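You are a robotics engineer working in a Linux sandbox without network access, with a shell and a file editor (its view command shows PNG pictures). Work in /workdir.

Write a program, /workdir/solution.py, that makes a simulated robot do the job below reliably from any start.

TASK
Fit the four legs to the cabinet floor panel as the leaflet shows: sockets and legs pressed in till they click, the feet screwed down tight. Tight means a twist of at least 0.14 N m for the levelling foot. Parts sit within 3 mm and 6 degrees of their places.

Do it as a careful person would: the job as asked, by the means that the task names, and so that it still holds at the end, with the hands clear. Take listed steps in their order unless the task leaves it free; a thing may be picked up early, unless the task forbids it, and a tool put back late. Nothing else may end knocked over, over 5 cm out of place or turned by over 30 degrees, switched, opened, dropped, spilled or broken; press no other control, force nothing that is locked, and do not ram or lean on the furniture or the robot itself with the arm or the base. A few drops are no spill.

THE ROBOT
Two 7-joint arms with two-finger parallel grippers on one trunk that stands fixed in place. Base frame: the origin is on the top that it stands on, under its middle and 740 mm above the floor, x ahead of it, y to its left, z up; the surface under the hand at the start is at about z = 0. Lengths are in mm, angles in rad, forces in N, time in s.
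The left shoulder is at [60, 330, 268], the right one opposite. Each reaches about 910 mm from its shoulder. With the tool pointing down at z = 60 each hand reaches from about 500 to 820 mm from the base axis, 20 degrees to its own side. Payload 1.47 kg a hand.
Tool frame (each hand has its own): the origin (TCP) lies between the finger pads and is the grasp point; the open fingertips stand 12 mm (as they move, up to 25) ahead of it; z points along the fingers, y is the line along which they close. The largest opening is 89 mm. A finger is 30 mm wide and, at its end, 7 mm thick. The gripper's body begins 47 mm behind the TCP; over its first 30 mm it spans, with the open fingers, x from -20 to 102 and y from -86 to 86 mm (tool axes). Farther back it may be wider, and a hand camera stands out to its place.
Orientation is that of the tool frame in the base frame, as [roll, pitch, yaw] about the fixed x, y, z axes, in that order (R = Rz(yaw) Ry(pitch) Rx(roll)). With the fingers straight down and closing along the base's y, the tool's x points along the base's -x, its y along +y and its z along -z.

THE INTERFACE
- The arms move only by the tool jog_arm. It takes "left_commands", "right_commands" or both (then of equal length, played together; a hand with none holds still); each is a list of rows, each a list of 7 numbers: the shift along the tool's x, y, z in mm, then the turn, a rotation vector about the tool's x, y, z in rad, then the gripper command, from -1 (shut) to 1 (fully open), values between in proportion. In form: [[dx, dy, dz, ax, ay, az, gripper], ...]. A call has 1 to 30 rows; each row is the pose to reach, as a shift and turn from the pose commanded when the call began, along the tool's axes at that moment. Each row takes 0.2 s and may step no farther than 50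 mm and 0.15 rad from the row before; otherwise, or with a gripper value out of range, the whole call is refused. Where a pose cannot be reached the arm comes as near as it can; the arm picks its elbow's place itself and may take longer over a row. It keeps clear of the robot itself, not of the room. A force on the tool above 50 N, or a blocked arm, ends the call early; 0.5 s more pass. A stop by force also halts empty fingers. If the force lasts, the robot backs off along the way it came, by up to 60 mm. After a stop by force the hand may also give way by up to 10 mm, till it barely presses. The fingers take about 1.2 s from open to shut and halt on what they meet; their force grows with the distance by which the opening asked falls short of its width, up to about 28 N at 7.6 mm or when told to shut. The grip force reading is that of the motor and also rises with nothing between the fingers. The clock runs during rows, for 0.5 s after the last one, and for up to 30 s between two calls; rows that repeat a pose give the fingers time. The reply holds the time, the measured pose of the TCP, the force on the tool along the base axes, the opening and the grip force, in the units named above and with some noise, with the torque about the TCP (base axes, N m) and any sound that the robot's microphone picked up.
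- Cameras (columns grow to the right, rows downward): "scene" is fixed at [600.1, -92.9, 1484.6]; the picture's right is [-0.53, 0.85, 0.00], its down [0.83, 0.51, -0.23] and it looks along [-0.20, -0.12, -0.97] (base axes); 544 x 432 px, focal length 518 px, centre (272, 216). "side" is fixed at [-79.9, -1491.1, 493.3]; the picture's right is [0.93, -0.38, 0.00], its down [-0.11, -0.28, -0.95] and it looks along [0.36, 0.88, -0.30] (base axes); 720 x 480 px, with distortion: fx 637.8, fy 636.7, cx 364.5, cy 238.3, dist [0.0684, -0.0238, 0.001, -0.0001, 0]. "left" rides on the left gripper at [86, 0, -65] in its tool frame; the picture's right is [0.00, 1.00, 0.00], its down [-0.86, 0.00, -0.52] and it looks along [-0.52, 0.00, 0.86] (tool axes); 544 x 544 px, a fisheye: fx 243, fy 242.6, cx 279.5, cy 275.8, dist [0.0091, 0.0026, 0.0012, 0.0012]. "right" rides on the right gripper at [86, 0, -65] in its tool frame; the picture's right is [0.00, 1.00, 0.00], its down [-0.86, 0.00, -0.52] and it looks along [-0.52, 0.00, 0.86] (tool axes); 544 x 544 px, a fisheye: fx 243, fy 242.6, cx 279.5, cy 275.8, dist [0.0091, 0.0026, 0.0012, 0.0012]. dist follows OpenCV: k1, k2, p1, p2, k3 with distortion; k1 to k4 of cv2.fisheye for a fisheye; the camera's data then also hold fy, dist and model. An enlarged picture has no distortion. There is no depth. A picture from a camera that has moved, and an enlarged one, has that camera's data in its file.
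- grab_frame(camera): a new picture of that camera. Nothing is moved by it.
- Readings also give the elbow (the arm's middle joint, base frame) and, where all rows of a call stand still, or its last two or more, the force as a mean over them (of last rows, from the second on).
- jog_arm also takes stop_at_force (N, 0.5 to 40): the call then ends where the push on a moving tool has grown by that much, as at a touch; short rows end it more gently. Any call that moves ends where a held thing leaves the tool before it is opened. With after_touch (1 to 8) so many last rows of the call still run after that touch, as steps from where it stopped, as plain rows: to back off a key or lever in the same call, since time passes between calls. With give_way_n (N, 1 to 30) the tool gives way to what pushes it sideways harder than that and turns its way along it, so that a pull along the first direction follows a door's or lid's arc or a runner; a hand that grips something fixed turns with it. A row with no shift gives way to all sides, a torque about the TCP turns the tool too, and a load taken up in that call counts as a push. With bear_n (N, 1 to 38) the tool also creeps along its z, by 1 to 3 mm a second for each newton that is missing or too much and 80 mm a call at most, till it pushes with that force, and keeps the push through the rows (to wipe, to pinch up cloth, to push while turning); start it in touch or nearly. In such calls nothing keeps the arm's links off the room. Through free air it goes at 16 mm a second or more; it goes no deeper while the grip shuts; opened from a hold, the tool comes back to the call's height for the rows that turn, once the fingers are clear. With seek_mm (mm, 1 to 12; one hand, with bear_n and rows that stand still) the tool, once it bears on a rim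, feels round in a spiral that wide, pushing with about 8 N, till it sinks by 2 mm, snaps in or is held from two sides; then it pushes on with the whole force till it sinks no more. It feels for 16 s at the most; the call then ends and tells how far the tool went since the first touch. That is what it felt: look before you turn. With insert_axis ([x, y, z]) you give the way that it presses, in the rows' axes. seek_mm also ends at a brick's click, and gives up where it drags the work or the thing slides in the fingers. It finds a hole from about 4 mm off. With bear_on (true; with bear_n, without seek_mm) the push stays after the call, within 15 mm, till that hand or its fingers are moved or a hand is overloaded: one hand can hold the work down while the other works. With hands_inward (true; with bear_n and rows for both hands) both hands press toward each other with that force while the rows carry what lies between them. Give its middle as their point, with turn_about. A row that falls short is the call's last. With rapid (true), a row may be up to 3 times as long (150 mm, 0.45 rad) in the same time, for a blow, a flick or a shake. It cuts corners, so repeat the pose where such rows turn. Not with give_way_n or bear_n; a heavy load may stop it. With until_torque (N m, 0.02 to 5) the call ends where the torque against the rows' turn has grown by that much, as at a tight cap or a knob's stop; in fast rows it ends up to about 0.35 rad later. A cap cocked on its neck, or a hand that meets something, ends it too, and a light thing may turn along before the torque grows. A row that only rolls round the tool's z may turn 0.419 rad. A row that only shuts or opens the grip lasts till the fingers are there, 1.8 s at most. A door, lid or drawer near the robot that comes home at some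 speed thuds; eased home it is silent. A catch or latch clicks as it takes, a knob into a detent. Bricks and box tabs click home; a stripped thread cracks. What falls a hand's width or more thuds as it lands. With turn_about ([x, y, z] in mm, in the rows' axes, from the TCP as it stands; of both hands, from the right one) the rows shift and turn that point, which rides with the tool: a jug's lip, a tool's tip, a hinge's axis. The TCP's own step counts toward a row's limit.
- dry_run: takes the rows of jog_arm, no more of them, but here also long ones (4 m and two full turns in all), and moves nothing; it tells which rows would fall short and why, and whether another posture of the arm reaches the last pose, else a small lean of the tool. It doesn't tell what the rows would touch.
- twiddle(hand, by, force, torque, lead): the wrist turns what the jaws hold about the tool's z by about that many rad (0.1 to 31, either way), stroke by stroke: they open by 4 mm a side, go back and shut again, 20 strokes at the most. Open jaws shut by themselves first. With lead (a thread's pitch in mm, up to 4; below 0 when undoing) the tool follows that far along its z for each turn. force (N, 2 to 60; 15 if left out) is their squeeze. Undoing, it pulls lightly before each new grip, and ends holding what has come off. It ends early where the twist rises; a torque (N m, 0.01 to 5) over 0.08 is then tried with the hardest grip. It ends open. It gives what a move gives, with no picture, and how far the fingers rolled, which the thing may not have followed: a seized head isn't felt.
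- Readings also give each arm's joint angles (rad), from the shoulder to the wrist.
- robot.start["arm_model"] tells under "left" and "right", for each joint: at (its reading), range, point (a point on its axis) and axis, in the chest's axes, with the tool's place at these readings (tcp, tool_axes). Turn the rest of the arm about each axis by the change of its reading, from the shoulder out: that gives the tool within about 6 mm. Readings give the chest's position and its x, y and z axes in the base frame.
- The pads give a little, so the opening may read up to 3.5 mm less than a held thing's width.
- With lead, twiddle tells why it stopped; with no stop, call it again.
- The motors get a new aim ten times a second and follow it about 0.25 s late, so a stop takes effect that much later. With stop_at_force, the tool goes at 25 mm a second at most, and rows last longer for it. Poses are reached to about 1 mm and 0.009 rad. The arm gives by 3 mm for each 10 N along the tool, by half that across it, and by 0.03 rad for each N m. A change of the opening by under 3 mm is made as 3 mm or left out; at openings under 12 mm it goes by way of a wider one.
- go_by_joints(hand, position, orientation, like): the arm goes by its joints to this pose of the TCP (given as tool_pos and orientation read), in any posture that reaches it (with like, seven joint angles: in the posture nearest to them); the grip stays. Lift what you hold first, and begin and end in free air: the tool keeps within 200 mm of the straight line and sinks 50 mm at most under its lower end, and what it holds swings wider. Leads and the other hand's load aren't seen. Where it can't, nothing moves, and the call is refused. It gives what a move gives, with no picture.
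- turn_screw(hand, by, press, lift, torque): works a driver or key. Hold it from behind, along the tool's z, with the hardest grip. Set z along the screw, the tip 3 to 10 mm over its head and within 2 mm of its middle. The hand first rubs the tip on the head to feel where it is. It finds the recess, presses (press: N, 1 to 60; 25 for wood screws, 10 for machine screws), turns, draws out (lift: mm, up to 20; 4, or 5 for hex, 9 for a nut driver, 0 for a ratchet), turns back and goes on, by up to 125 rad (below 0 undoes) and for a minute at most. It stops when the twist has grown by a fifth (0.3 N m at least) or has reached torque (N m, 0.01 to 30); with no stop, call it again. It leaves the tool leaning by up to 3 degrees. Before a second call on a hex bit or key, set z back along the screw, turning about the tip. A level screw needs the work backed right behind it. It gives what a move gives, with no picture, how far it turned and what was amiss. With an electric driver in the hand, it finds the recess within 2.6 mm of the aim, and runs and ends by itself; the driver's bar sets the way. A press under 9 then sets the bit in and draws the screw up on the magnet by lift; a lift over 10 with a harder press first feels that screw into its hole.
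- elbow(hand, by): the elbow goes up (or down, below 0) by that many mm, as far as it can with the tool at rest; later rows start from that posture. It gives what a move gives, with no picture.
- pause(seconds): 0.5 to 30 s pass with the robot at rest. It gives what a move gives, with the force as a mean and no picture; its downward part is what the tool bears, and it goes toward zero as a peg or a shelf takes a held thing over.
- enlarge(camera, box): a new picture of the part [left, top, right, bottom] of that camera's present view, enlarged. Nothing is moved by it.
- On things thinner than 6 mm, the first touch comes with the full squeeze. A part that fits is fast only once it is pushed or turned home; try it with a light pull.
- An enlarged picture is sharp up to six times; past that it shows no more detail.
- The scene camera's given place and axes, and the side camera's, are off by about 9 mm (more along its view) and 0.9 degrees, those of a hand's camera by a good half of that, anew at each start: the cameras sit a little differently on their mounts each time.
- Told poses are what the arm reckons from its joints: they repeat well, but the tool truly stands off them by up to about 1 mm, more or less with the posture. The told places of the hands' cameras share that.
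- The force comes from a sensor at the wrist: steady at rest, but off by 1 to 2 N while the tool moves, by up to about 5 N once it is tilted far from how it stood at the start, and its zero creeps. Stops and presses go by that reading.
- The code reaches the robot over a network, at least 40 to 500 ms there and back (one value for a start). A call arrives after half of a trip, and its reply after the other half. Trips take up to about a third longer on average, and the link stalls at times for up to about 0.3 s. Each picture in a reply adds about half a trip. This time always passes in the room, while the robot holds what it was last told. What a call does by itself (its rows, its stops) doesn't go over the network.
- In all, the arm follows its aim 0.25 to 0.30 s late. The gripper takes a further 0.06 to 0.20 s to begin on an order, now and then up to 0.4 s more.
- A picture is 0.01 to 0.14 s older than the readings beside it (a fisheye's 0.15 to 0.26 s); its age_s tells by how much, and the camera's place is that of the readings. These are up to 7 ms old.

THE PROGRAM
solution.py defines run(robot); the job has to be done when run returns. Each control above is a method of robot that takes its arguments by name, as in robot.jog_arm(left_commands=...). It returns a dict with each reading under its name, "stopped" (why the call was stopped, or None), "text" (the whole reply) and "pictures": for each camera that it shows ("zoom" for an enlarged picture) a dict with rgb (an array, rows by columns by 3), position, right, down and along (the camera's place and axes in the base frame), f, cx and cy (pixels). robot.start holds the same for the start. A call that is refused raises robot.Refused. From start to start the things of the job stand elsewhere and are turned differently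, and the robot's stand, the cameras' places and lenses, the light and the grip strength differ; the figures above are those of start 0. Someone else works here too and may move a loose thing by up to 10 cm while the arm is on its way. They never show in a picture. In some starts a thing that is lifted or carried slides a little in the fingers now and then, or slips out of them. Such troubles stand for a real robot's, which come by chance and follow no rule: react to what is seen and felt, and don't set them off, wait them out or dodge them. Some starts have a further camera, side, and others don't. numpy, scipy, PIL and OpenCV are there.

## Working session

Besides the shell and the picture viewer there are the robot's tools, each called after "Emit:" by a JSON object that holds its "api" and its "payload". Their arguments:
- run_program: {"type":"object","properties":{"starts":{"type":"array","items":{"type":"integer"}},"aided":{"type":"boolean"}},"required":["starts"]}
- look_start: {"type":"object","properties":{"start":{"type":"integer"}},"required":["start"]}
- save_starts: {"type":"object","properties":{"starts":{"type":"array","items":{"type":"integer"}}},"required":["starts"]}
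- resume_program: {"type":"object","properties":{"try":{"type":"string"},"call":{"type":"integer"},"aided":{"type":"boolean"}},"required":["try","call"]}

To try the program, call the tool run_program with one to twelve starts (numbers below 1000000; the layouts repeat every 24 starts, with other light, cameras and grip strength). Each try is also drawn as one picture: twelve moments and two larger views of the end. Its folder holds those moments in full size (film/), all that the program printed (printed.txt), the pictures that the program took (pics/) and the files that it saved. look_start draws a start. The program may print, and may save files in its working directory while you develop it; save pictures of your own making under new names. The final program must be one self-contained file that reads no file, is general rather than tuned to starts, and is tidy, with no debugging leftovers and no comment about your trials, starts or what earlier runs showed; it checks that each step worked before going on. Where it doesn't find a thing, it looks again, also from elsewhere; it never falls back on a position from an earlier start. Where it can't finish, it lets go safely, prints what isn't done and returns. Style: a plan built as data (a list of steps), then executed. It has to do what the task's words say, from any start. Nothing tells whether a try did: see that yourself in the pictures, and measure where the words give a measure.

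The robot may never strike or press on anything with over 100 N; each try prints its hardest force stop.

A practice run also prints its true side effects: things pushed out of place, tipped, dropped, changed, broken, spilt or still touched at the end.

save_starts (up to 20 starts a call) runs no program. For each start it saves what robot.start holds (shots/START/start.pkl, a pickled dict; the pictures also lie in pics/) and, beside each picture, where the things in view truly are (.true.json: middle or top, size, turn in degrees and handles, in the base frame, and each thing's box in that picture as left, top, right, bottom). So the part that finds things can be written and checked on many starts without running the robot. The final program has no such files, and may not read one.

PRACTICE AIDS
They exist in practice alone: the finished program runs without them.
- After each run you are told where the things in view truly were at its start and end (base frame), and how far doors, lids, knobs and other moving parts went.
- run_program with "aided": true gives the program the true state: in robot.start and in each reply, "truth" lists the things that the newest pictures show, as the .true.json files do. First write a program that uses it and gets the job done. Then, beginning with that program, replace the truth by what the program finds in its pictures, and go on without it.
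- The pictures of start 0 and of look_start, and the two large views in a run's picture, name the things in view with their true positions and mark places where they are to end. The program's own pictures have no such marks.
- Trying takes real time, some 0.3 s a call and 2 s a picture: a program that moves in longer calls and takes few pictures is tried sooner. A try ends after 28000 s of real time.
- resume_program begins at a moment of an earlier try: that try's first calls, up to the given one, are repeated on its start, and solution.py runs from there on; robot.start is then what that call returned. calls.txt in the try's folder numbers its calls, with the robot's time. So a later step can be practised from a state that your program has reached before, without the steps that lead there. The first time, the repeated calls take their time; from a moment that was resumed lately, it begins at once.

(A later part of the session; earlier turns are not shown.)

Emit:
{"api": "run_program", "payload": {"starts": [500025,731417,98222,412311,650008,77772,300030,888883,123452,999981,54334,246815], "aided": false}}

```text
start 500025: the program ran to its end; ended at 999 s after 422 calls; force stops 0; side effects: none; picture: runs/044_start500025/film.png
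truly, at the start (base frame, mm): cabinet floor panel middle [340.0, -250.0, 9.0], turned -90.0 degrees; corner socket middle [392.0, 213.0, 22.0], turned -9.0 degrees; threaded leg middle [358.0, 47.0, 16.0], turned 153.0 degrees; levelling foot middle [121.0, -104.0, 20.0], turned 79.0 degrees; corner socket middle [431.0, -670.0, 22.0], turned -60.0 degrees; threaded leg middle [533.0, -382.0, 16.0], turned 89.0 degrees; levelling foot middle [230.0, -549.0, 20.0], turned 31.0 degrees; corner socket middle [238.0, 163.0, 22.0], turned -100.0 degrees; threaded leg middle [472.0, 48.0, 16.0], turned -125.0 degrees; levelling foot middle [140.0, 65.0, 20.0], turned 177.0 degrees; corner socket middle [41.0, -513.0, 22.0], turned 58.0 degrees; threaded leg middle [323.0, -707.0, 16.0], turned 125.0 degrees; levelling foot middle [450.0, -553.0, 20.0], turned -30.0 degrees; leaflet middle [685.0, -208.0, 133.0], turned -85.0 degrees
truly, at the end (base frame, mm): cabinet floor panel middle [338.0, -251.0, 9.0], turned -90.0 degrees; corner socket middle [423.0, -76.0, 28.0], turned -33.0 degrees; threaded leg middle [253.0, -76.0, 76.0], turned 39.0 degrees; levelling foot middle [423.0, -76.0, 121.0], turned 18.0 degrees; corner socket middle [423.0, -426.0, 28.0], turned -38.0 degrees; threaded leg middle [423.0, -426.0, 76.0], turned -25.0 degrees; levelling foot middle [253.0, -426.0, 121.0], turned 44.0 degrees; corner socket middle [253.0, -76.0, 28.0], turned -128.0 degrees; threaded leg middle [423.0, -76.0, 76.0], turned -152.0 degrees; levelling foot middle [253.0, -76.0, 121.0], turned 163.0 degrees; corner socket middle [253.0, -426.0, 28.0], turned 128.0 degrees; threaded leg middle [253.0, -426.0, 76.0], turned -43.0 degrees; levelling foot middle [423.0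, -426.0, 121.0], turned 1.0 degrees
Done: find the panel
Done: calibrate the left camera
Done: calibrate the right camera
Done: find the parts
Done: press in socket 1
press in socket 2: the fingers did not get round the socket
Done: press in socket 2
Done: press in socket 3
Done: press in socket 4
Done: press in leg 1
Done: press in leg 2
Done: press in leg 3
Done: press in leg 4
screw down foot 1: the left arm does not take up the posture asked for
Done: screw down foot 1
Done: screw down foot 2
Done: screw down foot 3
Done: screw down foot 4
Done: take the hands away

start 731417: the program ran to its end; ended at 952 s after 422 calls; force stops 0; side effects: none; picture: runs/044_start731417/film.png
truly, at the start (base frame, mm): cabinet floor panel middle [356.0, 95.0, 9.0], turned -90.0 degrees; corner socket middle [267.0, 441.0, 22.0], turned 11.0 degrees; threaded leg middle [609.0, 533.0, 16.0], turned 35.0 degrees; levelling foot middle [437.0, 411.0, 20.0], turned -107.0 degrees; corner socket middle [163.0, -234.0, 22.0], turned -96.0 degrees; threaded leg middle [504.0, -318.0, 16.0], turned -74.0 degrees; levelling foot middle [107.0, -41.0, 20.0], turned 137.0 degrees; corner socket middle [239.0, 527.0, 22.0], turned -175.0 degrees; threaded leg middle [424.0, 505.0, 16.0], turned 18.0 degrees; levelling foot middle [252.0, 610.0, 20.0], turned -166.0 degrees; corner socket middle [324.0, -433.0, 22.0], turned 159.0 degrees; threaded leg middle [307.0, -229.0, 16.0], turned 90.0 degrees; levelling foot middle [402.0, -276.0, 20.0], turned -164.0 degrees; leaflet middle [642.0, 199.0, 133.0], turned -101.0 degrees
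truly, at the end (base frame, mm): cabinet floor panel middle [356.0, 94.0, 9.0], turned -90.0 degrees; corner socket middle [271.0, 269.0, 28.0], turned -18.0 degrees; threaded leg middle [441.0, 269.0, 76.0], turned 26.0 degrees; levelling foot middle [441.0, 269.0, 121.0], turned -139.0 degrees; corner socket middle [271.0, -81.0, 28.0], turned -144.0 degrees; threaded leg middle [441.0, -81.0, 76.0], turned -21.0 degrees; levelling foot middle [271.0, -81.0, 121.0], turned 49.0 degrees; corner socket middle [441.0, 269.0, 28.0], turned 101.0 degrees; threaded leg middle [271.0, 269.0, 76.0], turned 111.0 degrees; levelling foot middle [271.0, 269.0, 121.0], turned 122.0 degrees; corner socket middle [441.0, -81.0, 28.0], turned -159.0 degrees; threaded leg middle [271.0, -81.0, 76.0], turned -21.0 degrees; levelling foot middle [441.0, -81.0, 121.0], turned -148.0 degrees
Done: find the panel
Done: calibrate the left camera
Done: calibrate the right camera
Done: find the parts
Done: press in socket 1
Done: press in socket 2
Done: press in socket 3
Done: press in socket 4
press in leg 1: the fingers did not get round the leg
Done: press in leg 1
Done: press in leg 2
Done: press in leg 3
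Done: press in leg 4
Done: screw down foot 1
Done: screw down foot 2
Done: screw down foot 3
Done: screw down foot 4
Done: take the hands away

start 98222: the program ran to its end; ended at 974 s after 417 calls; force stops 0; side effects: none; picture: runs/044_start98222/film.png
truly, at the start (base frame, mm): cabinet floor panel middle [339.0, 56.0, 9.0], turned -92.0 degrees; corner socket middle [149.0, 455.0, 22.0], turned 148.0 degrees; threaded leg middle [388.0, 382.0, 16.0], turned 8.0 degrees; levelling foot middle [248.0, 338.0, 20.0], turned -104.0 degrees; corner socket middle [211.0, -325.0, 22.0], turned 162.0 degrees; threaded leg middle [367.0, -403.0, 16.0], turned -37.0 degrees; levelling foot middle [227.0, -237.0, 20.0], turned 88.0 degrees; corner socket middle [433.0, 528.0, 22.0], turned -44.0 degrees; threaded leg middle [616.0, 367.0, 16.0], turned 60.0 degrees; levelling foot middle [275.0, 462.0, 20.0], turned 106.0 degrees; corner socket middle [487.0, -300.0, 22.0], turned -104.0 degrees; threaded leg middle [190.0, -437.0, 16.0], turned -107.0 degrees; levelling foot middle [391.0, -243.0, 20.0], turned -118.0 degrees; leaflet middle [621.0, 31.0, 133.0], turned -87.0 degrees
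truly, at the end (base frame, mm): cabinet floor panel middle [339.0, 56.0, 9.0], turned -92.0 degrees; corner socket middle [262.0, 235.0, 28.0], turned 84.0 degrees; threaded leg middle [262.0, 235.0, 76.0], turned -23.0 degrees; levelling foot middle [262.0, 235.0, 121.0], turned -150.0 degrees; corner socket middle [247.0, -115.0, 28.0], turned 69.0 degrees; threaded leg middle [417.0, -122.0, 76.0], turned 22.0 degrees; levelling foot middle [247.0, -115.0, 121.0], turned 89.0 degrees; corner socket middle [432.0, 227.0, 28.0], turned -93.0 degrees; threaded leg middle [432.0, 227.0, 76.0], turned -67.0 degrees; levelling foot middle [432.0, 227.0, 121.0], turned 60.0 degrees; corner socket middle [417.0, -122.0, 28.0], turned -88.0 degrees; threaded leg middle [247.0, -115.0, 76.0], turned 41.0 degrees; levelling foot middle [417.0, -122.0, 121.0], turned -136.0 degrees
Done: find the panel
Done: calibrate the left camera
Done: calibrate the right camera
Done: find the parts
Done: press in socket 1
Done: press in socket 2
Done: press in socket 3
press in socket 4: the fingers did not get round the socket
Done: press in socket 4
Done: press in leg 1
Done: press in leg 2
Done: press in leg 3
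Done: press in leg 4
Done: screw down foot 1
Done: screw down foot 2
Done: screw down foot 3
Done: screw down foot 4
Done: take the hands away

start 412311: the program ran to its end; ended at 1397 s after 513 calls; force stops 0; side effects: none; picture: runs/044_start412311/film.png
truly, at the start (base frame, mm): cabinet floor panel middle [371.0, -337.0, 9.0], turned 38.0 degrees; corner socket middle [209.0, -113.0, 22.0], turned -137.0 degrees; threaded leg middle [289.0, -34.0, 16.0], turned -95.0 degrees; levelling foot middle [60.0, 87.0, 20.0], turned 140.0 degrees; corner socket middle [599.0, -535.0, 22.0], turned -9.0 degrees; threaded leg middle [763.0, -515.0, 16.0], turned -42.0 degrees; levelling foot middle [672.0, -604.0, 20.0], turned 65.0 degrees; corner socket middle [7.0, -208.0, 22.0], turned -4.0 degrees; threaded leg middle [173.0, 181.0, 16.0], turned 1.0 degrees; levelling foot middle [163.0, 3.0, 20.0], turned -51.0 degrees; corner socket middle [642.0, -441.0, 22.0], turned -75.0 degrees; threaded leg middle [486.0, -549.0, 16.0], turned -49.0 degrees; levelling foot middle [906.0, -319.0, 20.0], turned -142.0 degrees; leaflet middle [539.0, 20.0, 133.0], turned -48.0 degrees
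truly, at the end (base frame, mm): cabinet floor panel middle [372.0, -338.0, 9.0], turned 38.0 degrees; corner socket middle [457.0, -164.0, 28.0], turned -116.0 degrees; threaded leg middle [457.0, -164.0, 76.0], turned -145.0 degrees; levelling foot middle [182.0, -379.0, 121.0], turned -7.0 degrees; corner socket middle [286.0, -513.0, 28.0], turned -58.0 degrees; threaded leg middle [562.0, -298.0, 76.0], turned -88.0 degrees; levelling foot middle [286.0, -513.0, 121.0], turned 29.0 degrees; corner socket middle [182.0, -379.0, 28.0], turned -14.0 degrees; threaded leg middle [182.0, -379.0, 76.0], turned 16.0 degrees; levelling foot middle [457.0, -164.0, 121.0], turned -54.0 degrees; corner socket middle [562.0, -298.0, 28.0], turned -58.0 degrees; threaded leg middle [286.0, -513.0, 76.0], turned -69.0 degrees; levelling foot middle [562.0, -298.0, 121.0], turned -89.0 degrees; leaflet middle [539.0, 20.0, 133.0], turned -48.0 degrees
Done: find the panel
Done: calibrate the left camera
Done: calibrate the right camera
Done: find the parts
Done: press in socket 1
Done: press in socket 2
Done: press in socket 3
Done: press in socket 4
Done: press in leg 1
Done: press in leg 2
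Done: press in leg 3
press in leg 4: the leg has to be taken in another way
Done: press in leg 4
Done: screw down foot 1
Done: screw down foot 2
Done: screw down foot 3
screw down foot 4: the foot has to be taken in another way
Done: screw down foot 4
Done: take the hands away

start 650008: the program ran to its end; ended at 997 s after 419 calls; force stops 0; side effects: none; picture: runs/044_start650008/film.png
truly, at the start (base frame, mm): cabinet floor panel middle [366.0, -249.0, 9.0], turned -90.0 degrees; corner socket middle [235.0, 111.0, 22.0], turned -122.0 degrees; threaded leg middle [384.0, 246.0, 16.0], turned 26.0 degrees; levelling foot middle [436.0, 59.0, 20.0], turned -115.0 degrees; corner socket middle [226.0, -535.0, 22.0], turned 149.0 degrees; threaded leg middle [350.0, -601.0, 16.0], turned -30.0 degrees; levelling foot middle [250.0, -721.0, 20.0], turned -102.0 degrees; corner socket middle [324.0, 104.0, 22.0], turned -79.0 degrees; threaded leg middle [146.0, -12.0, 16.0], turned 39.0 degrees; levelling foot middle [565.0, 185.0, 20.0], turned 128.0 degrees; corner socket middle [244.0, -628.0, 22.0], turned -101.0 degrees; threaded leg middle [554.0, -603.0, 16.0], turned 167.0 degrees; levelling foot middle [105.0, -650.0, 20.0], turned 62.0 degrees; leaflet middle [624.0, -163.0, 133.0], turned -89.0 degrees
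truly, at the end (base frame, mm): cabinet floor panel middle [366.0, -248.0, 9.0], turned -90.0 degrees; corner socket middle [282.0, -73.0, 28.0], turned -168.0 degrees; threaded leg middle [452.0, -73.0, 76.0], turned -123.0 degrees; levelling foot middle [452.0, -73.0, 121.0], turned -111.0 degrees; corner socket middle [281.0, -423.0, 28.0], turned -174.0 degrees; threaded leg middle [281.0, -423.0, 76.0], turned -48.0 degrees; levelling foot middle [451.0, -423.0, 121.0], turned -47.0 degrees; corner socket middle [452.0, -73.0, 28.0], turned -109.0 degrees; threaded leg middle [282.0, -73.0, 76.0], turned 49.0 degrees; levelling foot middle [282.0, -73.0, 121.0], turned 39.0 degrees; corner socket middle [451.0, -423.0, 28.0], turned -12.0 degrees; threaded leg middle [451.0, -423.0, 76.0], turned -63.0 degrees; levelling foot middle [281.0, -423.0, 121.0], turned 65.0 degrees
Done: find the panel
Done: calibrate the left camera
Done: calibrate the right camera
Done: find the parts
Done: press in socket 1
Done: press in socket 2
Done: press in socket 3
Done: press in socket 4
Done: press in leg 1
Done: press in leg 2
Done: press in leg 3
Done: press in leg 4
Done: screw down foot 1
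screw down foot 2: the fingers did not get round the foot
Done: screw down foot 2
Done: screw down foot 3
Done: screw down foot 4
Done: take the hands away

start 77772: the program ran to its end; ended at 1067 s after 466 calls; force stops 0; side effects: none; picture: runs/044_start77772/film.png
truly, at the start (base frame, mm): cabinet floor panel middle [389.0, -229.0, 9.0], turned -41.0 degrees; corner socket middle [85.0, -63.0, 22.0], turned 88.0 degrees; threaded leg middle [304.0, 85.0, 16.0], turned -140.0 degrees; levelling foot middle [151.0, 13.0, 20.0], turned 151.0 degrees; corner socket middle [792.0, -403.0, 22.0], turned -86.0 degrees; threaded leg middle [336.0, -545.0, 16.0], turned 3.0 degrees; levelling foot middle [748.0, -266.0, 20.0], turned 146.0 degrees; corner socket middle [110.0, 96.0, 22.0], turned -32.0 degrees; threaded leg middle [231.0, 123.0, 16.0], turned -131.0 degrees; levelling foot middle [15.0, -154.0, 20.0], turned -175.0 degrees; corner socket middle [560.0, -539.0, 22.0], turned 11.0 degrees; threaded leg middle [659.0, -454.0, 16.0], turned -40.0 degrees; levelling foot middle [744.0, -540.0, 20.0], turned 144.0 degrees; leaflet middle [620.0, 46.0, 133.0], turned -41.0 degrees
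truly, at the end (base frame, mm): cabinet floor panel middle [390.0, -229.0, 9.0], turned -41.0 degrees; corner socket middle [315.0, -50.0, 28.0], turned 121.0 degrees; threaded leg middle [202.0, -177.0, 76.0], turned -16.0 degrees; levelling foot middle [202.0, -177.0, 121.0], turned 113.0 degrees; corner socket middle [577.0, -281.0, 28.0], turned 36.0 degrees; threaded leg middle [465.0, -408.0, 76.0], turned -31.0 degrees; levelling foot middle [577.0, -281.0, 121.0], turned 139.0 degrees; corner socket middle [202.0, -177.0, 28.0], turned 29.0 degrees; threaded leg middle [315.0, -50.0, 76.0], turned -15.0 degrees; levelling foot middle [315.0, -50.0, 121.0], turned -168.0 degrees; corner socket middle [465.0, -408.0, 28.0], turned 25.0 degrees; threaded leg middle [577.0, -281.0, 76.0], turned -76.0 degrees; levelling foot middle [465.0, -408.0, 121.0], turned 91.0 degrees; carpenter pencil middle [345.0, 414.0, 4.0], turned -59.0 degrees
Done: find the panel
Done: calibrate the left camera
Done: calibrate the right camera
Done: find the parts
press in socket 1: the fingers did not get round the socket
Done: press in socket 1
Done: press in socket 2
Done: press in socket 3
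Done: press in socket 4
Done: press in leg 1
Done: press in leg 2
Done: press in leg 3
Done: press in leg 4
Done: screw down foot 1
Done: screw down foot 2
Done: screw down foot 3
Done: screw down foot 4
Done: take the hands away

start 300030: the program ran to its end; ended at 1142 s after 425 calls; force stops 0; side effects: none; picture: runs/044_start300030/film.png
truly, at the start (base frame, mm): cabinet floor panel middle [283.0, 304.0, 9.0], turned -90.0 degrees; corner socket middle [96.0, 516.0, 22.0], turned 79.0 degrees; threaded leg middle [170.0, 682.0, 16.0], turned 53.0 degrees; levelling foot middle [311.0, 590.0, 20.0], turned 98.0 degrees; corner socket middle [456.0, -54.0, 22.0], turned 156.0 degrees; threaded leg middle [269.0, -150.0, 16.0], turned -165.0 degrees; levelling foot middle [142.0, 4.0, 20.0], turned -1.0 degrees; corner socket middle [408.0, 626.0, 22.0], turned -153.0 degrees; threaded leg middle [6.0, 727.0, 16.0], turned 176.0 degrees; levelling foot middle [-1.0, 557.0, 20.0], turned -143.0 degrees; corner socket middle [130.0, -132.0, 22.0], turned -6.0 degrees; threaded leg middle [471.0, 116.0, 16.0], turned -107.0 degrees; levelling foot middle [290.0, 9.0, 20.0], turned -45.0 degrees; leaflet middle [620.0, 271.0, 133.0], turned -89.0 degrees; tape measure middle [691.0, -212.0, 17.0], turned -65.0 degrees
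truly, at the end (base frame, mm): cabinet floor panel middle [283.0, 304.0, 9.0], turned -90.0 degrees; corner socket middle [198.0, 479.0, 28.0], turned 32.0 degrees; threaded leg middle [368.0, 479.0, 76.0], turned 11.0 degrees; levelling foot middle [368.0, 479.0, 121.0], turned 67.0 degrees; corner socket middle [198.0, 129.0, 28.0], turned 156.0 degrees; threaded leg middle [198.0, 129.0, 76.0], turned 27.0 degrees; levelling foot middle [198.0, 129.0, 121.0], turned 2.0 degrees; corner socket middle [368.0, 479.0, 28.0], turned 167.0 degrees; threaded leg middle [198.0, 479.0, 76.0], turned 43.0 degrees; levelling foot middle [198.0, 479.0, 121.0], turned 163.0 degrees; corner socket middle [368.0, 129.0, 28.0], turned 80.0 degrees; threaded leg middle [368.0, 129.0, 76.0], turned -52.0 degrees; levelling foot middle [368.0, 129.0, 121.0], turned -44.0 degrees
Done: find the panel
Done: calibrate the left camera
Done: calibrate the right camera
Done: find the parts
Done: press in socket 1
Done: press in socket 2
press in socket 3: the fingers did not get round the socket
Done: press in socket 3
Done: press in socket 4
Done: press in leg 1
Done: press in leg 2
Done: press in leg 3
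Done: press in leg 4
Done: screw down foot 1
Done: screw down foot 2
Done: screw down foot 3
Done: screw down foot 4
Done: take the hands away

start 888883: the program ran to its end; ended at 1002 s after 421 calls; force stops 0; side effects: none; picture: runs/044_start888883/film.png
truly, at the start (base frame, mm): cabinet floor panel middle [359.0, 108.0, 9.0], turned -89.0 degrees; corner socket middle [89.0, 216.0, 22.0], turned 88.0 degrees; threaded leg middle [451.0, 611.0, 16.0], turned 173.0 degrees; levelling foot middle [482.0, 411.0, 20.0], turned 81.0 degrees; corner socket middle [129.0, 50.0, 22.0], turned -146.0 degrees; threaded leg middle [422.0, -280.0, 16.0], turned -77.0 degrees; levelling foot middle [200.0, -286.0, 20.0], turned -54.0 degrees; corner socket middle [178.0, 587.0, 22.0], turned -27.0 degrees; threaded leg middle [194.0, 466.0, 16.0], turned 97.0 degrees; levelling foot middle [338.0, 486.0, 20.0], turned -22.0 degrees; corner socket middle [92.0, -165.0, 22.0], turned -126.0 degrees; threaded leg middle [339.0, -245.0, 16.0], turned 58.0 degrees; levelling foot middle [544.0, -295.0, 20.0], turned -5.0 degrees; leaflet middle [655.0, 173.0, 133.0], turned -94.0 degrees
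truly, at the end (base frame, mm): cabinet floor panel middle [359.0, 108.0, 9.0], turned -89.0 degrees; corner socket middle [272.0, 282.0, 28.0], turned 131.0 degrees; threaded leg middle [442.0, 284.0, 76.0], turned 44.0 degrees; levelling foot middle [442.0, 284.0, 121.0], turned 71.0 degrees; corner socket middle [447.0, -66.0, 28.0], turned -178.0 degrees; threaded leg middle [447.0, -66.0, 76.0], turned 50.0 degrees; levelling foot middle [277.0, -68.0, 121.0], turned 24.0 degrees; corner socket middle [442.0, 284.0, 28.0], turned -122.0 degrees; threaded leg middle [272.0, 282.0, 76.0], turned -22.0 degrees; levelling foot middle [272.0, 282.0, 121.0], turned -64.0 degrees; corner socket middle [277.0, -68.0, 28.0], turned -156.0 degrees; threaded leg middle [277.0, -68.0, 76.0], turned -34.0 degrees; levelling foot middle [447.0, -66.0, 121.0], turned 40.0 degrees
Done: find the panel
Done: calibrate the left camera
Done: calibrate the right camera
Done: find the parts
Done: press in socket 1
press in socket 2: the fingers did not get round the socket
Done: press in socket 2
Done: press in socket 3
Done: press in socket 4
Done: press in leg 1
Done: press in leg 2
Done: press in leg 3
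Done: press in leg 4
Done: screw down foot 1
Done: screw down foot 2
Done: screw down foot 3
Done: screw down foot 4
Done: take the hands away

start 123452: the program ran to its end; ended at 962 s after 415 calls; force stops 0; side effects: none; picture: runs/044_start123452/film.png
truly, at the start (base frame, mm): cabinet floor panel middle [409.0, 314.0, 9.0], turned 134.0 degrees; corner socket middle [614.0, 512.0, 22.0], turned -68.0 degrees; threaded leg middle [689.0, 342.0, 16.0], turned -127.0 degrees; levelling foot middle [500.0, 578.0, 20.0], turned -160.0 degrees; corner socket middle [90.0, -47.0, 22.0], turned 112.0 degrees; threaded leg middle [182.0, 77.0, 16.0], turned 32.0 degrees; levelling foot middle [404.0, -148.0, 20.0], turned 80.0 degrees; corner socket middle [584.0, 417.0, 22.0], turned -125.0 degrees; threaded leg middle [817.0, 411.0, 16.0], turned 123.0 degrees; levelling foot middle [721.0, 568.0, 20.0], turned 104.0 degrees; corner socket middle [59.0, 92.0, 22.0], turned -35.0 degrees; threaded leg middle [228.0, -77.0, 16.0], turned 64.0 degrees; levelling foot middle [374.0, -28.0, 20.0], turned -71.0 degrees; leaflet middle [693.0, 36.0, 133.0], turned -128.0 degrees
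truly, at the end (base frame, mm): cabinet floor panel middle [410.0, 316.0, 9.0], turned 134.0 degrees; corner socket middle [350.0, 501.0, 28.0], turned -64.0 degrees; threaded leg middle [592.0, 248.0, 76.0], turned 69.0 degrees; levelling foot middle [350.0, 501.0, 121.0], turned 170.0 degrees; corner socket middle [469.0, 131.0, 28.0], turned 132.0 degrees; threaded leg middle [227.0, 383.0, 76.0], turned -35.0 degrees; levelling foot middle [469.0, 131.0, 121.0], turned 96.0 degrees; corner socket middle [592.0, 248.0, 28.0], turned -145.0 degrees; threaded leg middle [350.0, 501.0, 76.0], turned 28.0 degrees; levelling foot middle [592.0, 248.0, 121.0], turned 75.0 degrees; corner socket middle [227.0, 383.0, 28.0], turned -82.0 degrees; threaded leg middle [469.0, 131.0, 76.0], turned -46.0 degrees; levelling foot middle [227.0, 383.0, 121.0], turned -40.0 degrees; tape measure middle [338.0, -427.0, 17.0], turned -110.0 degrees
Done: find the panel
Done: calibrate the left camera
Done: calibrate the right camera
Done: find the parts
Done: press in socket 1
Done: press in socket 2
Done: press in socket 3
Done: press in socket 4
Done: press in leg 1
Done: press in leg 2
Done: press in leg 3
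Done: press in leg 4
Done: screw down foot 1
Done: screw down foot 2
Done: screw down foot 3
Done: screw down foot 4
Done: take the hands away

start 999981: the program ran to its end; ended at 1068 s after 470 calls; force stops 0; side effects: none; picture: runs/044_start999981/film.png
truly, at the start (base frame, mm): cabinet floor panel middle [361.0, -255.0, 9.0], turned -91.0 degrees; corner socket middle [257.0, 118.0, 22.0], turned -47.0 degrees; threaded leg middle [107.0, 207.0, 16.0], turned 32.0 degrees; levelling foot middle [357.0, 31.0, 20.0], turned 99.0 degrees; corner socket middle [150.0, -699.0, 22.0], turned -149.0 degrees; threaded leg middle [380.0, -750.0, 16.0], turned -86.0 degrees; levelling foot middle [459.0, -543.0, 20.0], turned -13.0 degrees; corner socket middle [104.0, -52.0, 22.0], turned -115.0 degrees; threaded leg middle [430.0, 151.0, 16.0], turned 108.0 degrees; levelling foot middle [612.0, 58.0, 20.0], turned -171.0 degrees; corner socket middle [248.0, -544.0, 22.0], turned 94.0 degrees; threaded leg middle [445.0, -630.0, 16.0], turned -162.0 degrees; levelling foot middle [131.0, -593.0, 20.0], turned -85.0 degrees
truly, at the end (base frame, mm): cabinet floor panel middle [361.0, -255.0, 9.0], turned -91.0 degrees; corner socket middle [450.0, -82.0, 28.0], turned -77.0 degrees; threaded leg middle [280.0, -78.0, 76.0], turned -159.0 degrees; levelling foot middle [280.0, -78.0, 121.0], turned 100.0 degrees; corner socket middle [442.0, -432.0, 28.0], turned -126.0 degrees; threaded leg middle [272.0, -428.0, 76.0], turned -21.0 degrees; levelling foot middle [442.0, -432.0, 121.0], turned 55.0 degrees; corner socket middle [280.0, -78.0, 28.0], turned -143.0 degrees; threaded leg middle [450.0, -82.0, 76.0], turned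 85.0 degrees; levelling foot middle [450.0, -82.0, 121.0], turned 172.0 degrees; corner socket middle [272.0, -428.0, 28.0], turned 149.0 degrees; threaded leg middle [442.0, -432.0, 76.0], turned -60.0 degrees; levelling foot middle [272.0, -428.0, 121.0], turned -39.0 degrees
Done: find the panel
Done: calibrate the left camera
Done: calibrate the right camera
Done: find the parts
Done: press in socket 1
Done: press in socket 2
press in socket 3: a socket has slipped out of the right hand
Done: press in socket 3
Done: press in socket 4
press in leg 1: the leg has to be taken in another way
press in leg 1: the fingers did not get round the leg
Done: press in leg 1
Done: press in leg 2
Done: press in leg 3
Done: press in leg 4
Done: screw down foot 1
Done: screw down foot 2
Done: screw down foot 3
Done: screw down foot 4
Done: take the hands away

start 54334: the program ran to its end; ended at 1375 s after 529 calls; force stops 1, the hardest at 50 N; side effects: none; picture: runs/044_start54334/film.png
truly, at the start (base frame, mm): cabinet floor panel middle [439.0, 123.0, 9.0], turned 88.0 degrees; corner socket middle [865.0, 13.0, 22.0], turned -37.0 degrees; threaded leg middle [624.0, -133.0, 16.0], turned -126.0 degrees; levelling foot middle [663.0, 39.0, 20.0], turned 32.0 degrees; corner socket middle [-118.0, 13.0, 22.0], turned 178.0 degrees; threaded leg middle [172.0, 279.0, 16.0], turned -176.0 degrees; levelling foot middle [232.0, -109.0, 20.0], turned -14.0 degrees; corner socket middle [645.0, 172.0, 22.0], turned 147.0 degrees; threaded leg middle [884.0, -90.0, 16.0], turned 93.0 degrees; levelling foot middle [738.0, -202.0, 20.0], turned -133.0 degrees; corner socket middle [71.0, 145.0, 22.0], turned 78.0 degrees; threaded leg middle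 [163.0, -171.0, 16.0], turned -90.0 degrees; levelling foot middle [130.0, -16.0, 20.0], turned -3.0 degrees; leaflet middle [414.0, -334.0, 133.0], turned 177.0 degrees; carpenter pencil middle [899.0, -387.0, 4.0], turned 166.0 degrees
truly, at the end (base frame, mm): cabinet floor panel middle [439.0, 125.0, 9.0], turned 87.0 degrees; corner socket middle [514.0, -54.0, 28.0], turned -146.0 degrees; threaded leg middle [344.0, -45.0, 76.0], turned 20.0 degrees; levelling foot middle [533.0, 295.0, 121.0], turned 42.0 degrees; corner socket middle [363.0, 304.0, 28.0], turned -29.0 degrees; threaded leg middle [363.0, 304.0, 76.0], turned -66.0 degrees; levelling foot middle [344.0, -45.0, 121.0], turned 17.0 degrees; corner socket middle [533.0, 295.0, 28.0], turned 158.0 degrees; threaded leg middle [533.0, 295.0, 76.0], turned -53.0 degrees; levelling foot middle [514.0, -54.0, 121.0], turned -103.0 degrees; corner socket middle [344.0, -45.0, 28.0], turned 156.0 degrees; threaded leg middle [514.0, -54.0, 76.0], turned 69.0 degrees; levelling foot middle [363.0, 304.0, 121.0], turned -22.0 degrees; leaflet middle [414.0, -334.0, 133.0], turned 177.0 degrees; carpenter pencil middle [899.0, -387.0, 4.0], turned 166.0 degrees
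Done: find the panel
Done: calibrate the left camera
Done: calibrate the right camera
Done: find the parts
press in socket 1: the socket has to be taken in another way
Done: press in socket 1
Done: press in socket 2
Done: press in socket 3
Done: press in socket 4
press in leg 1: the leg has to be taken in another way
Done: press in leg 1
Done: press in leg 2
Done: press in leg 3
press in leg 4: the leg has to be taken in another way
Done: press in leg 4
Done: screw down foot 1
screw down foot 2: the foot stands 5 mm over its seat in hole 2
Done: screw down foot 2
Done: screw down foot 3
Done: screw down foot 4
Done: take the hands away

start 246815: the program ran to its end; ended at 1052 s after 420 calls; force stops 0; side effects: none; picture: runs/044_start246815/film.png
truly, at the start (base frame, mm): cabinet floor panel middle [304.0, -263.0, 9.0], turned -82.0 degrees; corner socket middle [342.0, 81.0, 22.0], turned -92.0 degrees; threaded leg middle [523.0, -194.0, 53.0], turned 69.0 degrees; levelling foot middle [377.0, 174.0, 20.0], turned -178.0 degrees; corner socket middle [364.0, -589.0, 22.0], turned 120.0 degrees; threaded leg middle [513.0, -522.0, 16.0], turned -157.0 degrees; levelling foot middle [72.0, -564.0, 20.0], turned 167.0 degrees; corner socket middle [239.0, 97.0, 22.0], turned -115.0 degrees; threaded leg middle [510.0, -72.0, 16.0], turned -78.0 degrees; levelling foot middle [546.0, 99.0, 20.0], turned 178.0 degrees; corner socket middle [532.0, -631.0, 22.0], turned 166.0 degrees; threaded leg middle [458.0, -740.0, 16.0], turned 125.0 degrees; levelling foot middle [279.0, -716.0, 20.0], turned -112.0 degrees; leaflet middle [674.0, -166.0, 133.0], turned -93.0 degrees
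truly, at the end (base frame, mm): cabinet floor panel middle [305.0, -263.0, 9.0], turned -82.0 degrees; corner socket middle [365.0, -78.0, 28.0], turned -115.0 degrees; threaded leg middle [197.0, -101.0, 76.0], turned 177.0 degrees; levelling foot middle [197.0, -101.0, 121.0], turned 163.0 degrees; corner socket middle [245.0, -448.0, 28.0], turned 128.0 degrees; threaded leg middle [413.0, -425.0, 76.0], turned -27.0 degrees; levelling foot middle [245.0, -448.0, 121.0], turned -138.0 degrees; corner socket middle [197.0, -101.0, 28.0], turned -94.0 degrees; threaded leg middle [365.0, -78.0, 76.0], turned 34.0 degrees; levelling foot middle [365.0, -78.0, 121.0], turned 100.0 degrees; corner socket middle [413.0, -425.0, 28.0], turned -149.0 degrees; threaded leg middle [245.0, -448.0, 76.0], turned -57.0 degrees; levelling foot middle [413.0, -425.0, 121.0], turned -57.0 degrees
Done: find the panel
Done: calibrate the left camera
Done: calibrate the right camera
Done: find the parts
Done: press in socket 1
Done: press in socket 2
press in socket 3: the fingers did not get round the socket
Done: press in socket 3
Done: press in socket 4
Done: press in leg 1
Done: press in leg 2
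Done: press in leg 3
Done: press in leg 4
Done: screw down foot 1
Done: screw down foot 2
Done: screw down foot 3
Done: screw down foot 4
Done: take the hands away
```

```bash
cd /workdir; R=runs/044_start54334; grep -v "^[0-9]* [0-9.]* s [a-z_]*$" $R/calls.txt | head; grep -i -n "force\|stop" $R/printed.txt | head -5; awk '$2>780{d=$2-p; if($4=="twiddle") printf "%s:T%.0f ",$1,d; else if ($4=="grab_frame") printf "P "; else if ($4=="jog_arm") printf "j%.1f ",d} {p=$2} END{print ""}' $R/calls.txt; cmp solution.py final_044.py && cmp solution.py $R/solution.py && echo same
```

```text
367:T9 j2.3 369:T8 j2.3 371:T8 j2.4 j1.1 374:T8 j2.3 376:T8 j2.3 378:T9 j2.3 380:T8 j2.3 382:T8 j2.3 384:T16 j1.5 j1.5 P P j3.0 j3.3 j2.3 j2.9 P j1.8 j2.3 j1.1 j2.8 j1.5 j1.7 406:T8 j2.5 408:T8 j2.5 410:T8 j2.4 412:T5 j1.5 j1.5 P j1.3 j1.2 P j2.3 j3.8 j2.2 j2.9 j2.0 j1.7 j1.1 429:T8 j2.3 431:T8 j2.3 433:T8 j2.4 435:T8 j2.4 437:T8 j2.4 439:T8 j2.4 441:T15 j1.5 j1.7 P P j2.2 j3.4 j2.2 j2.3 P j2.4 j2.2 j1.1 j2.9 j1.5 j2.4 464:T9 j2.4 466:T8 j2.4 468:T8 j2.3 470:T8 j2.3 472:T8 j2.3 474:T8 j2.3 476:T8 j2.3 478:T9 j2.3 480:T8 j2.3 482:T14 j1.4 j1.5 P P j2.9 j3.4 j1.7 j2.1 P j1.8 j2.1 j1.1 j2.9 j1.5 j1.7 506:T8 j2.3 508:T8 j2.3 510:T8 j2.3 512:T8 j2.3 514:T8 j2.3 516:T8 j2.5 518:T8 j2.3 520:T8 j2.4 522:T8 j2.4 524:T14 j1.4 j1.5 P 
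same
```

View /workdir/runs/044_start54334/film.png

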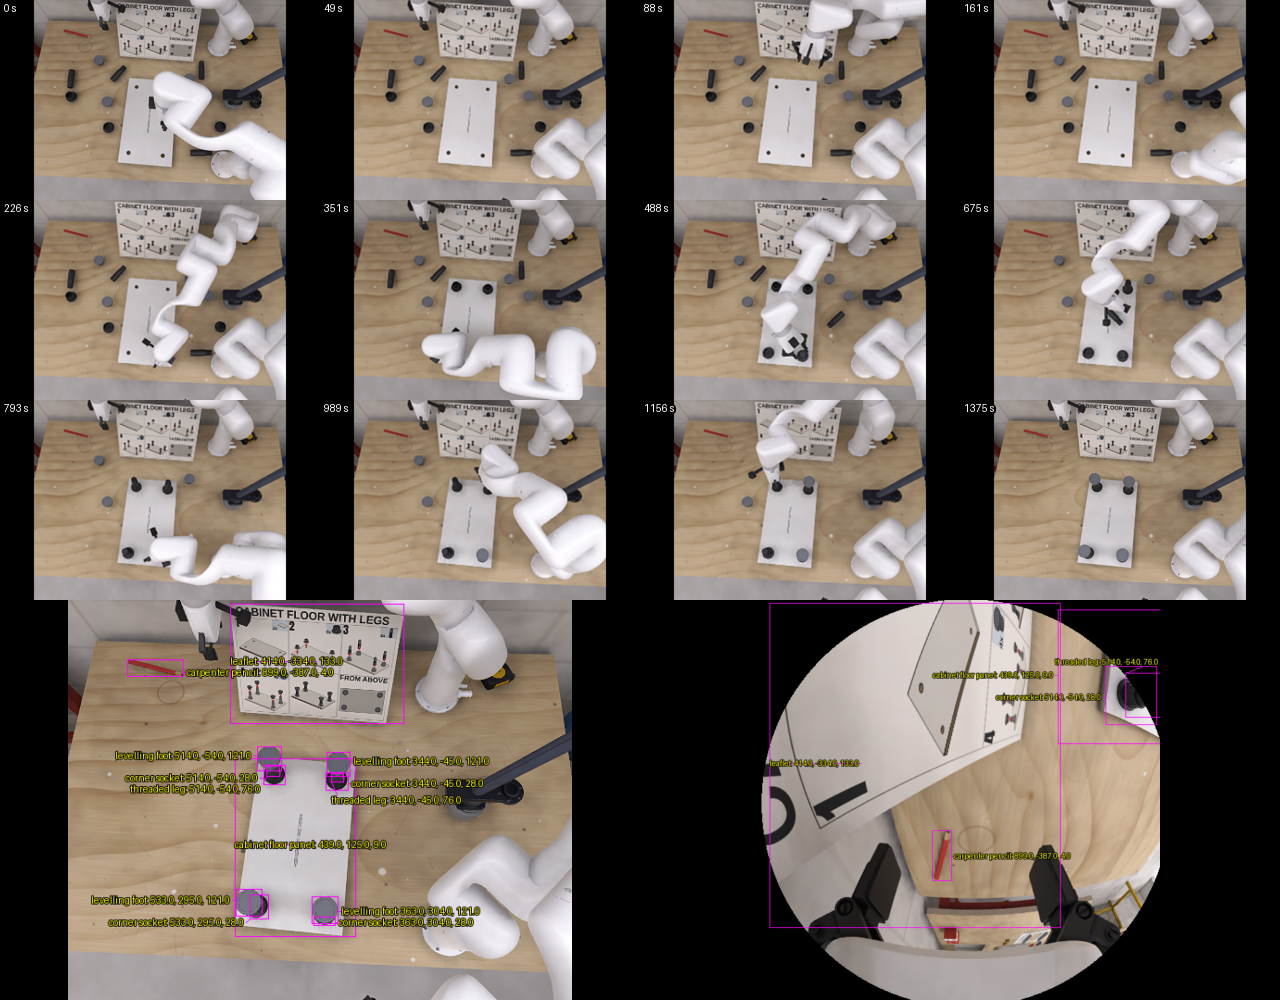

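```bash
cd /workdir && cmp solution.py final_044.py && echo identical && python3 -m py_compile solution.py && wc -l solution.py && grep -n -i -E "truth|open\(|pickle|imwrite|\.save\(" solution.py | head
```

```text
identical
2282 solution.py
```

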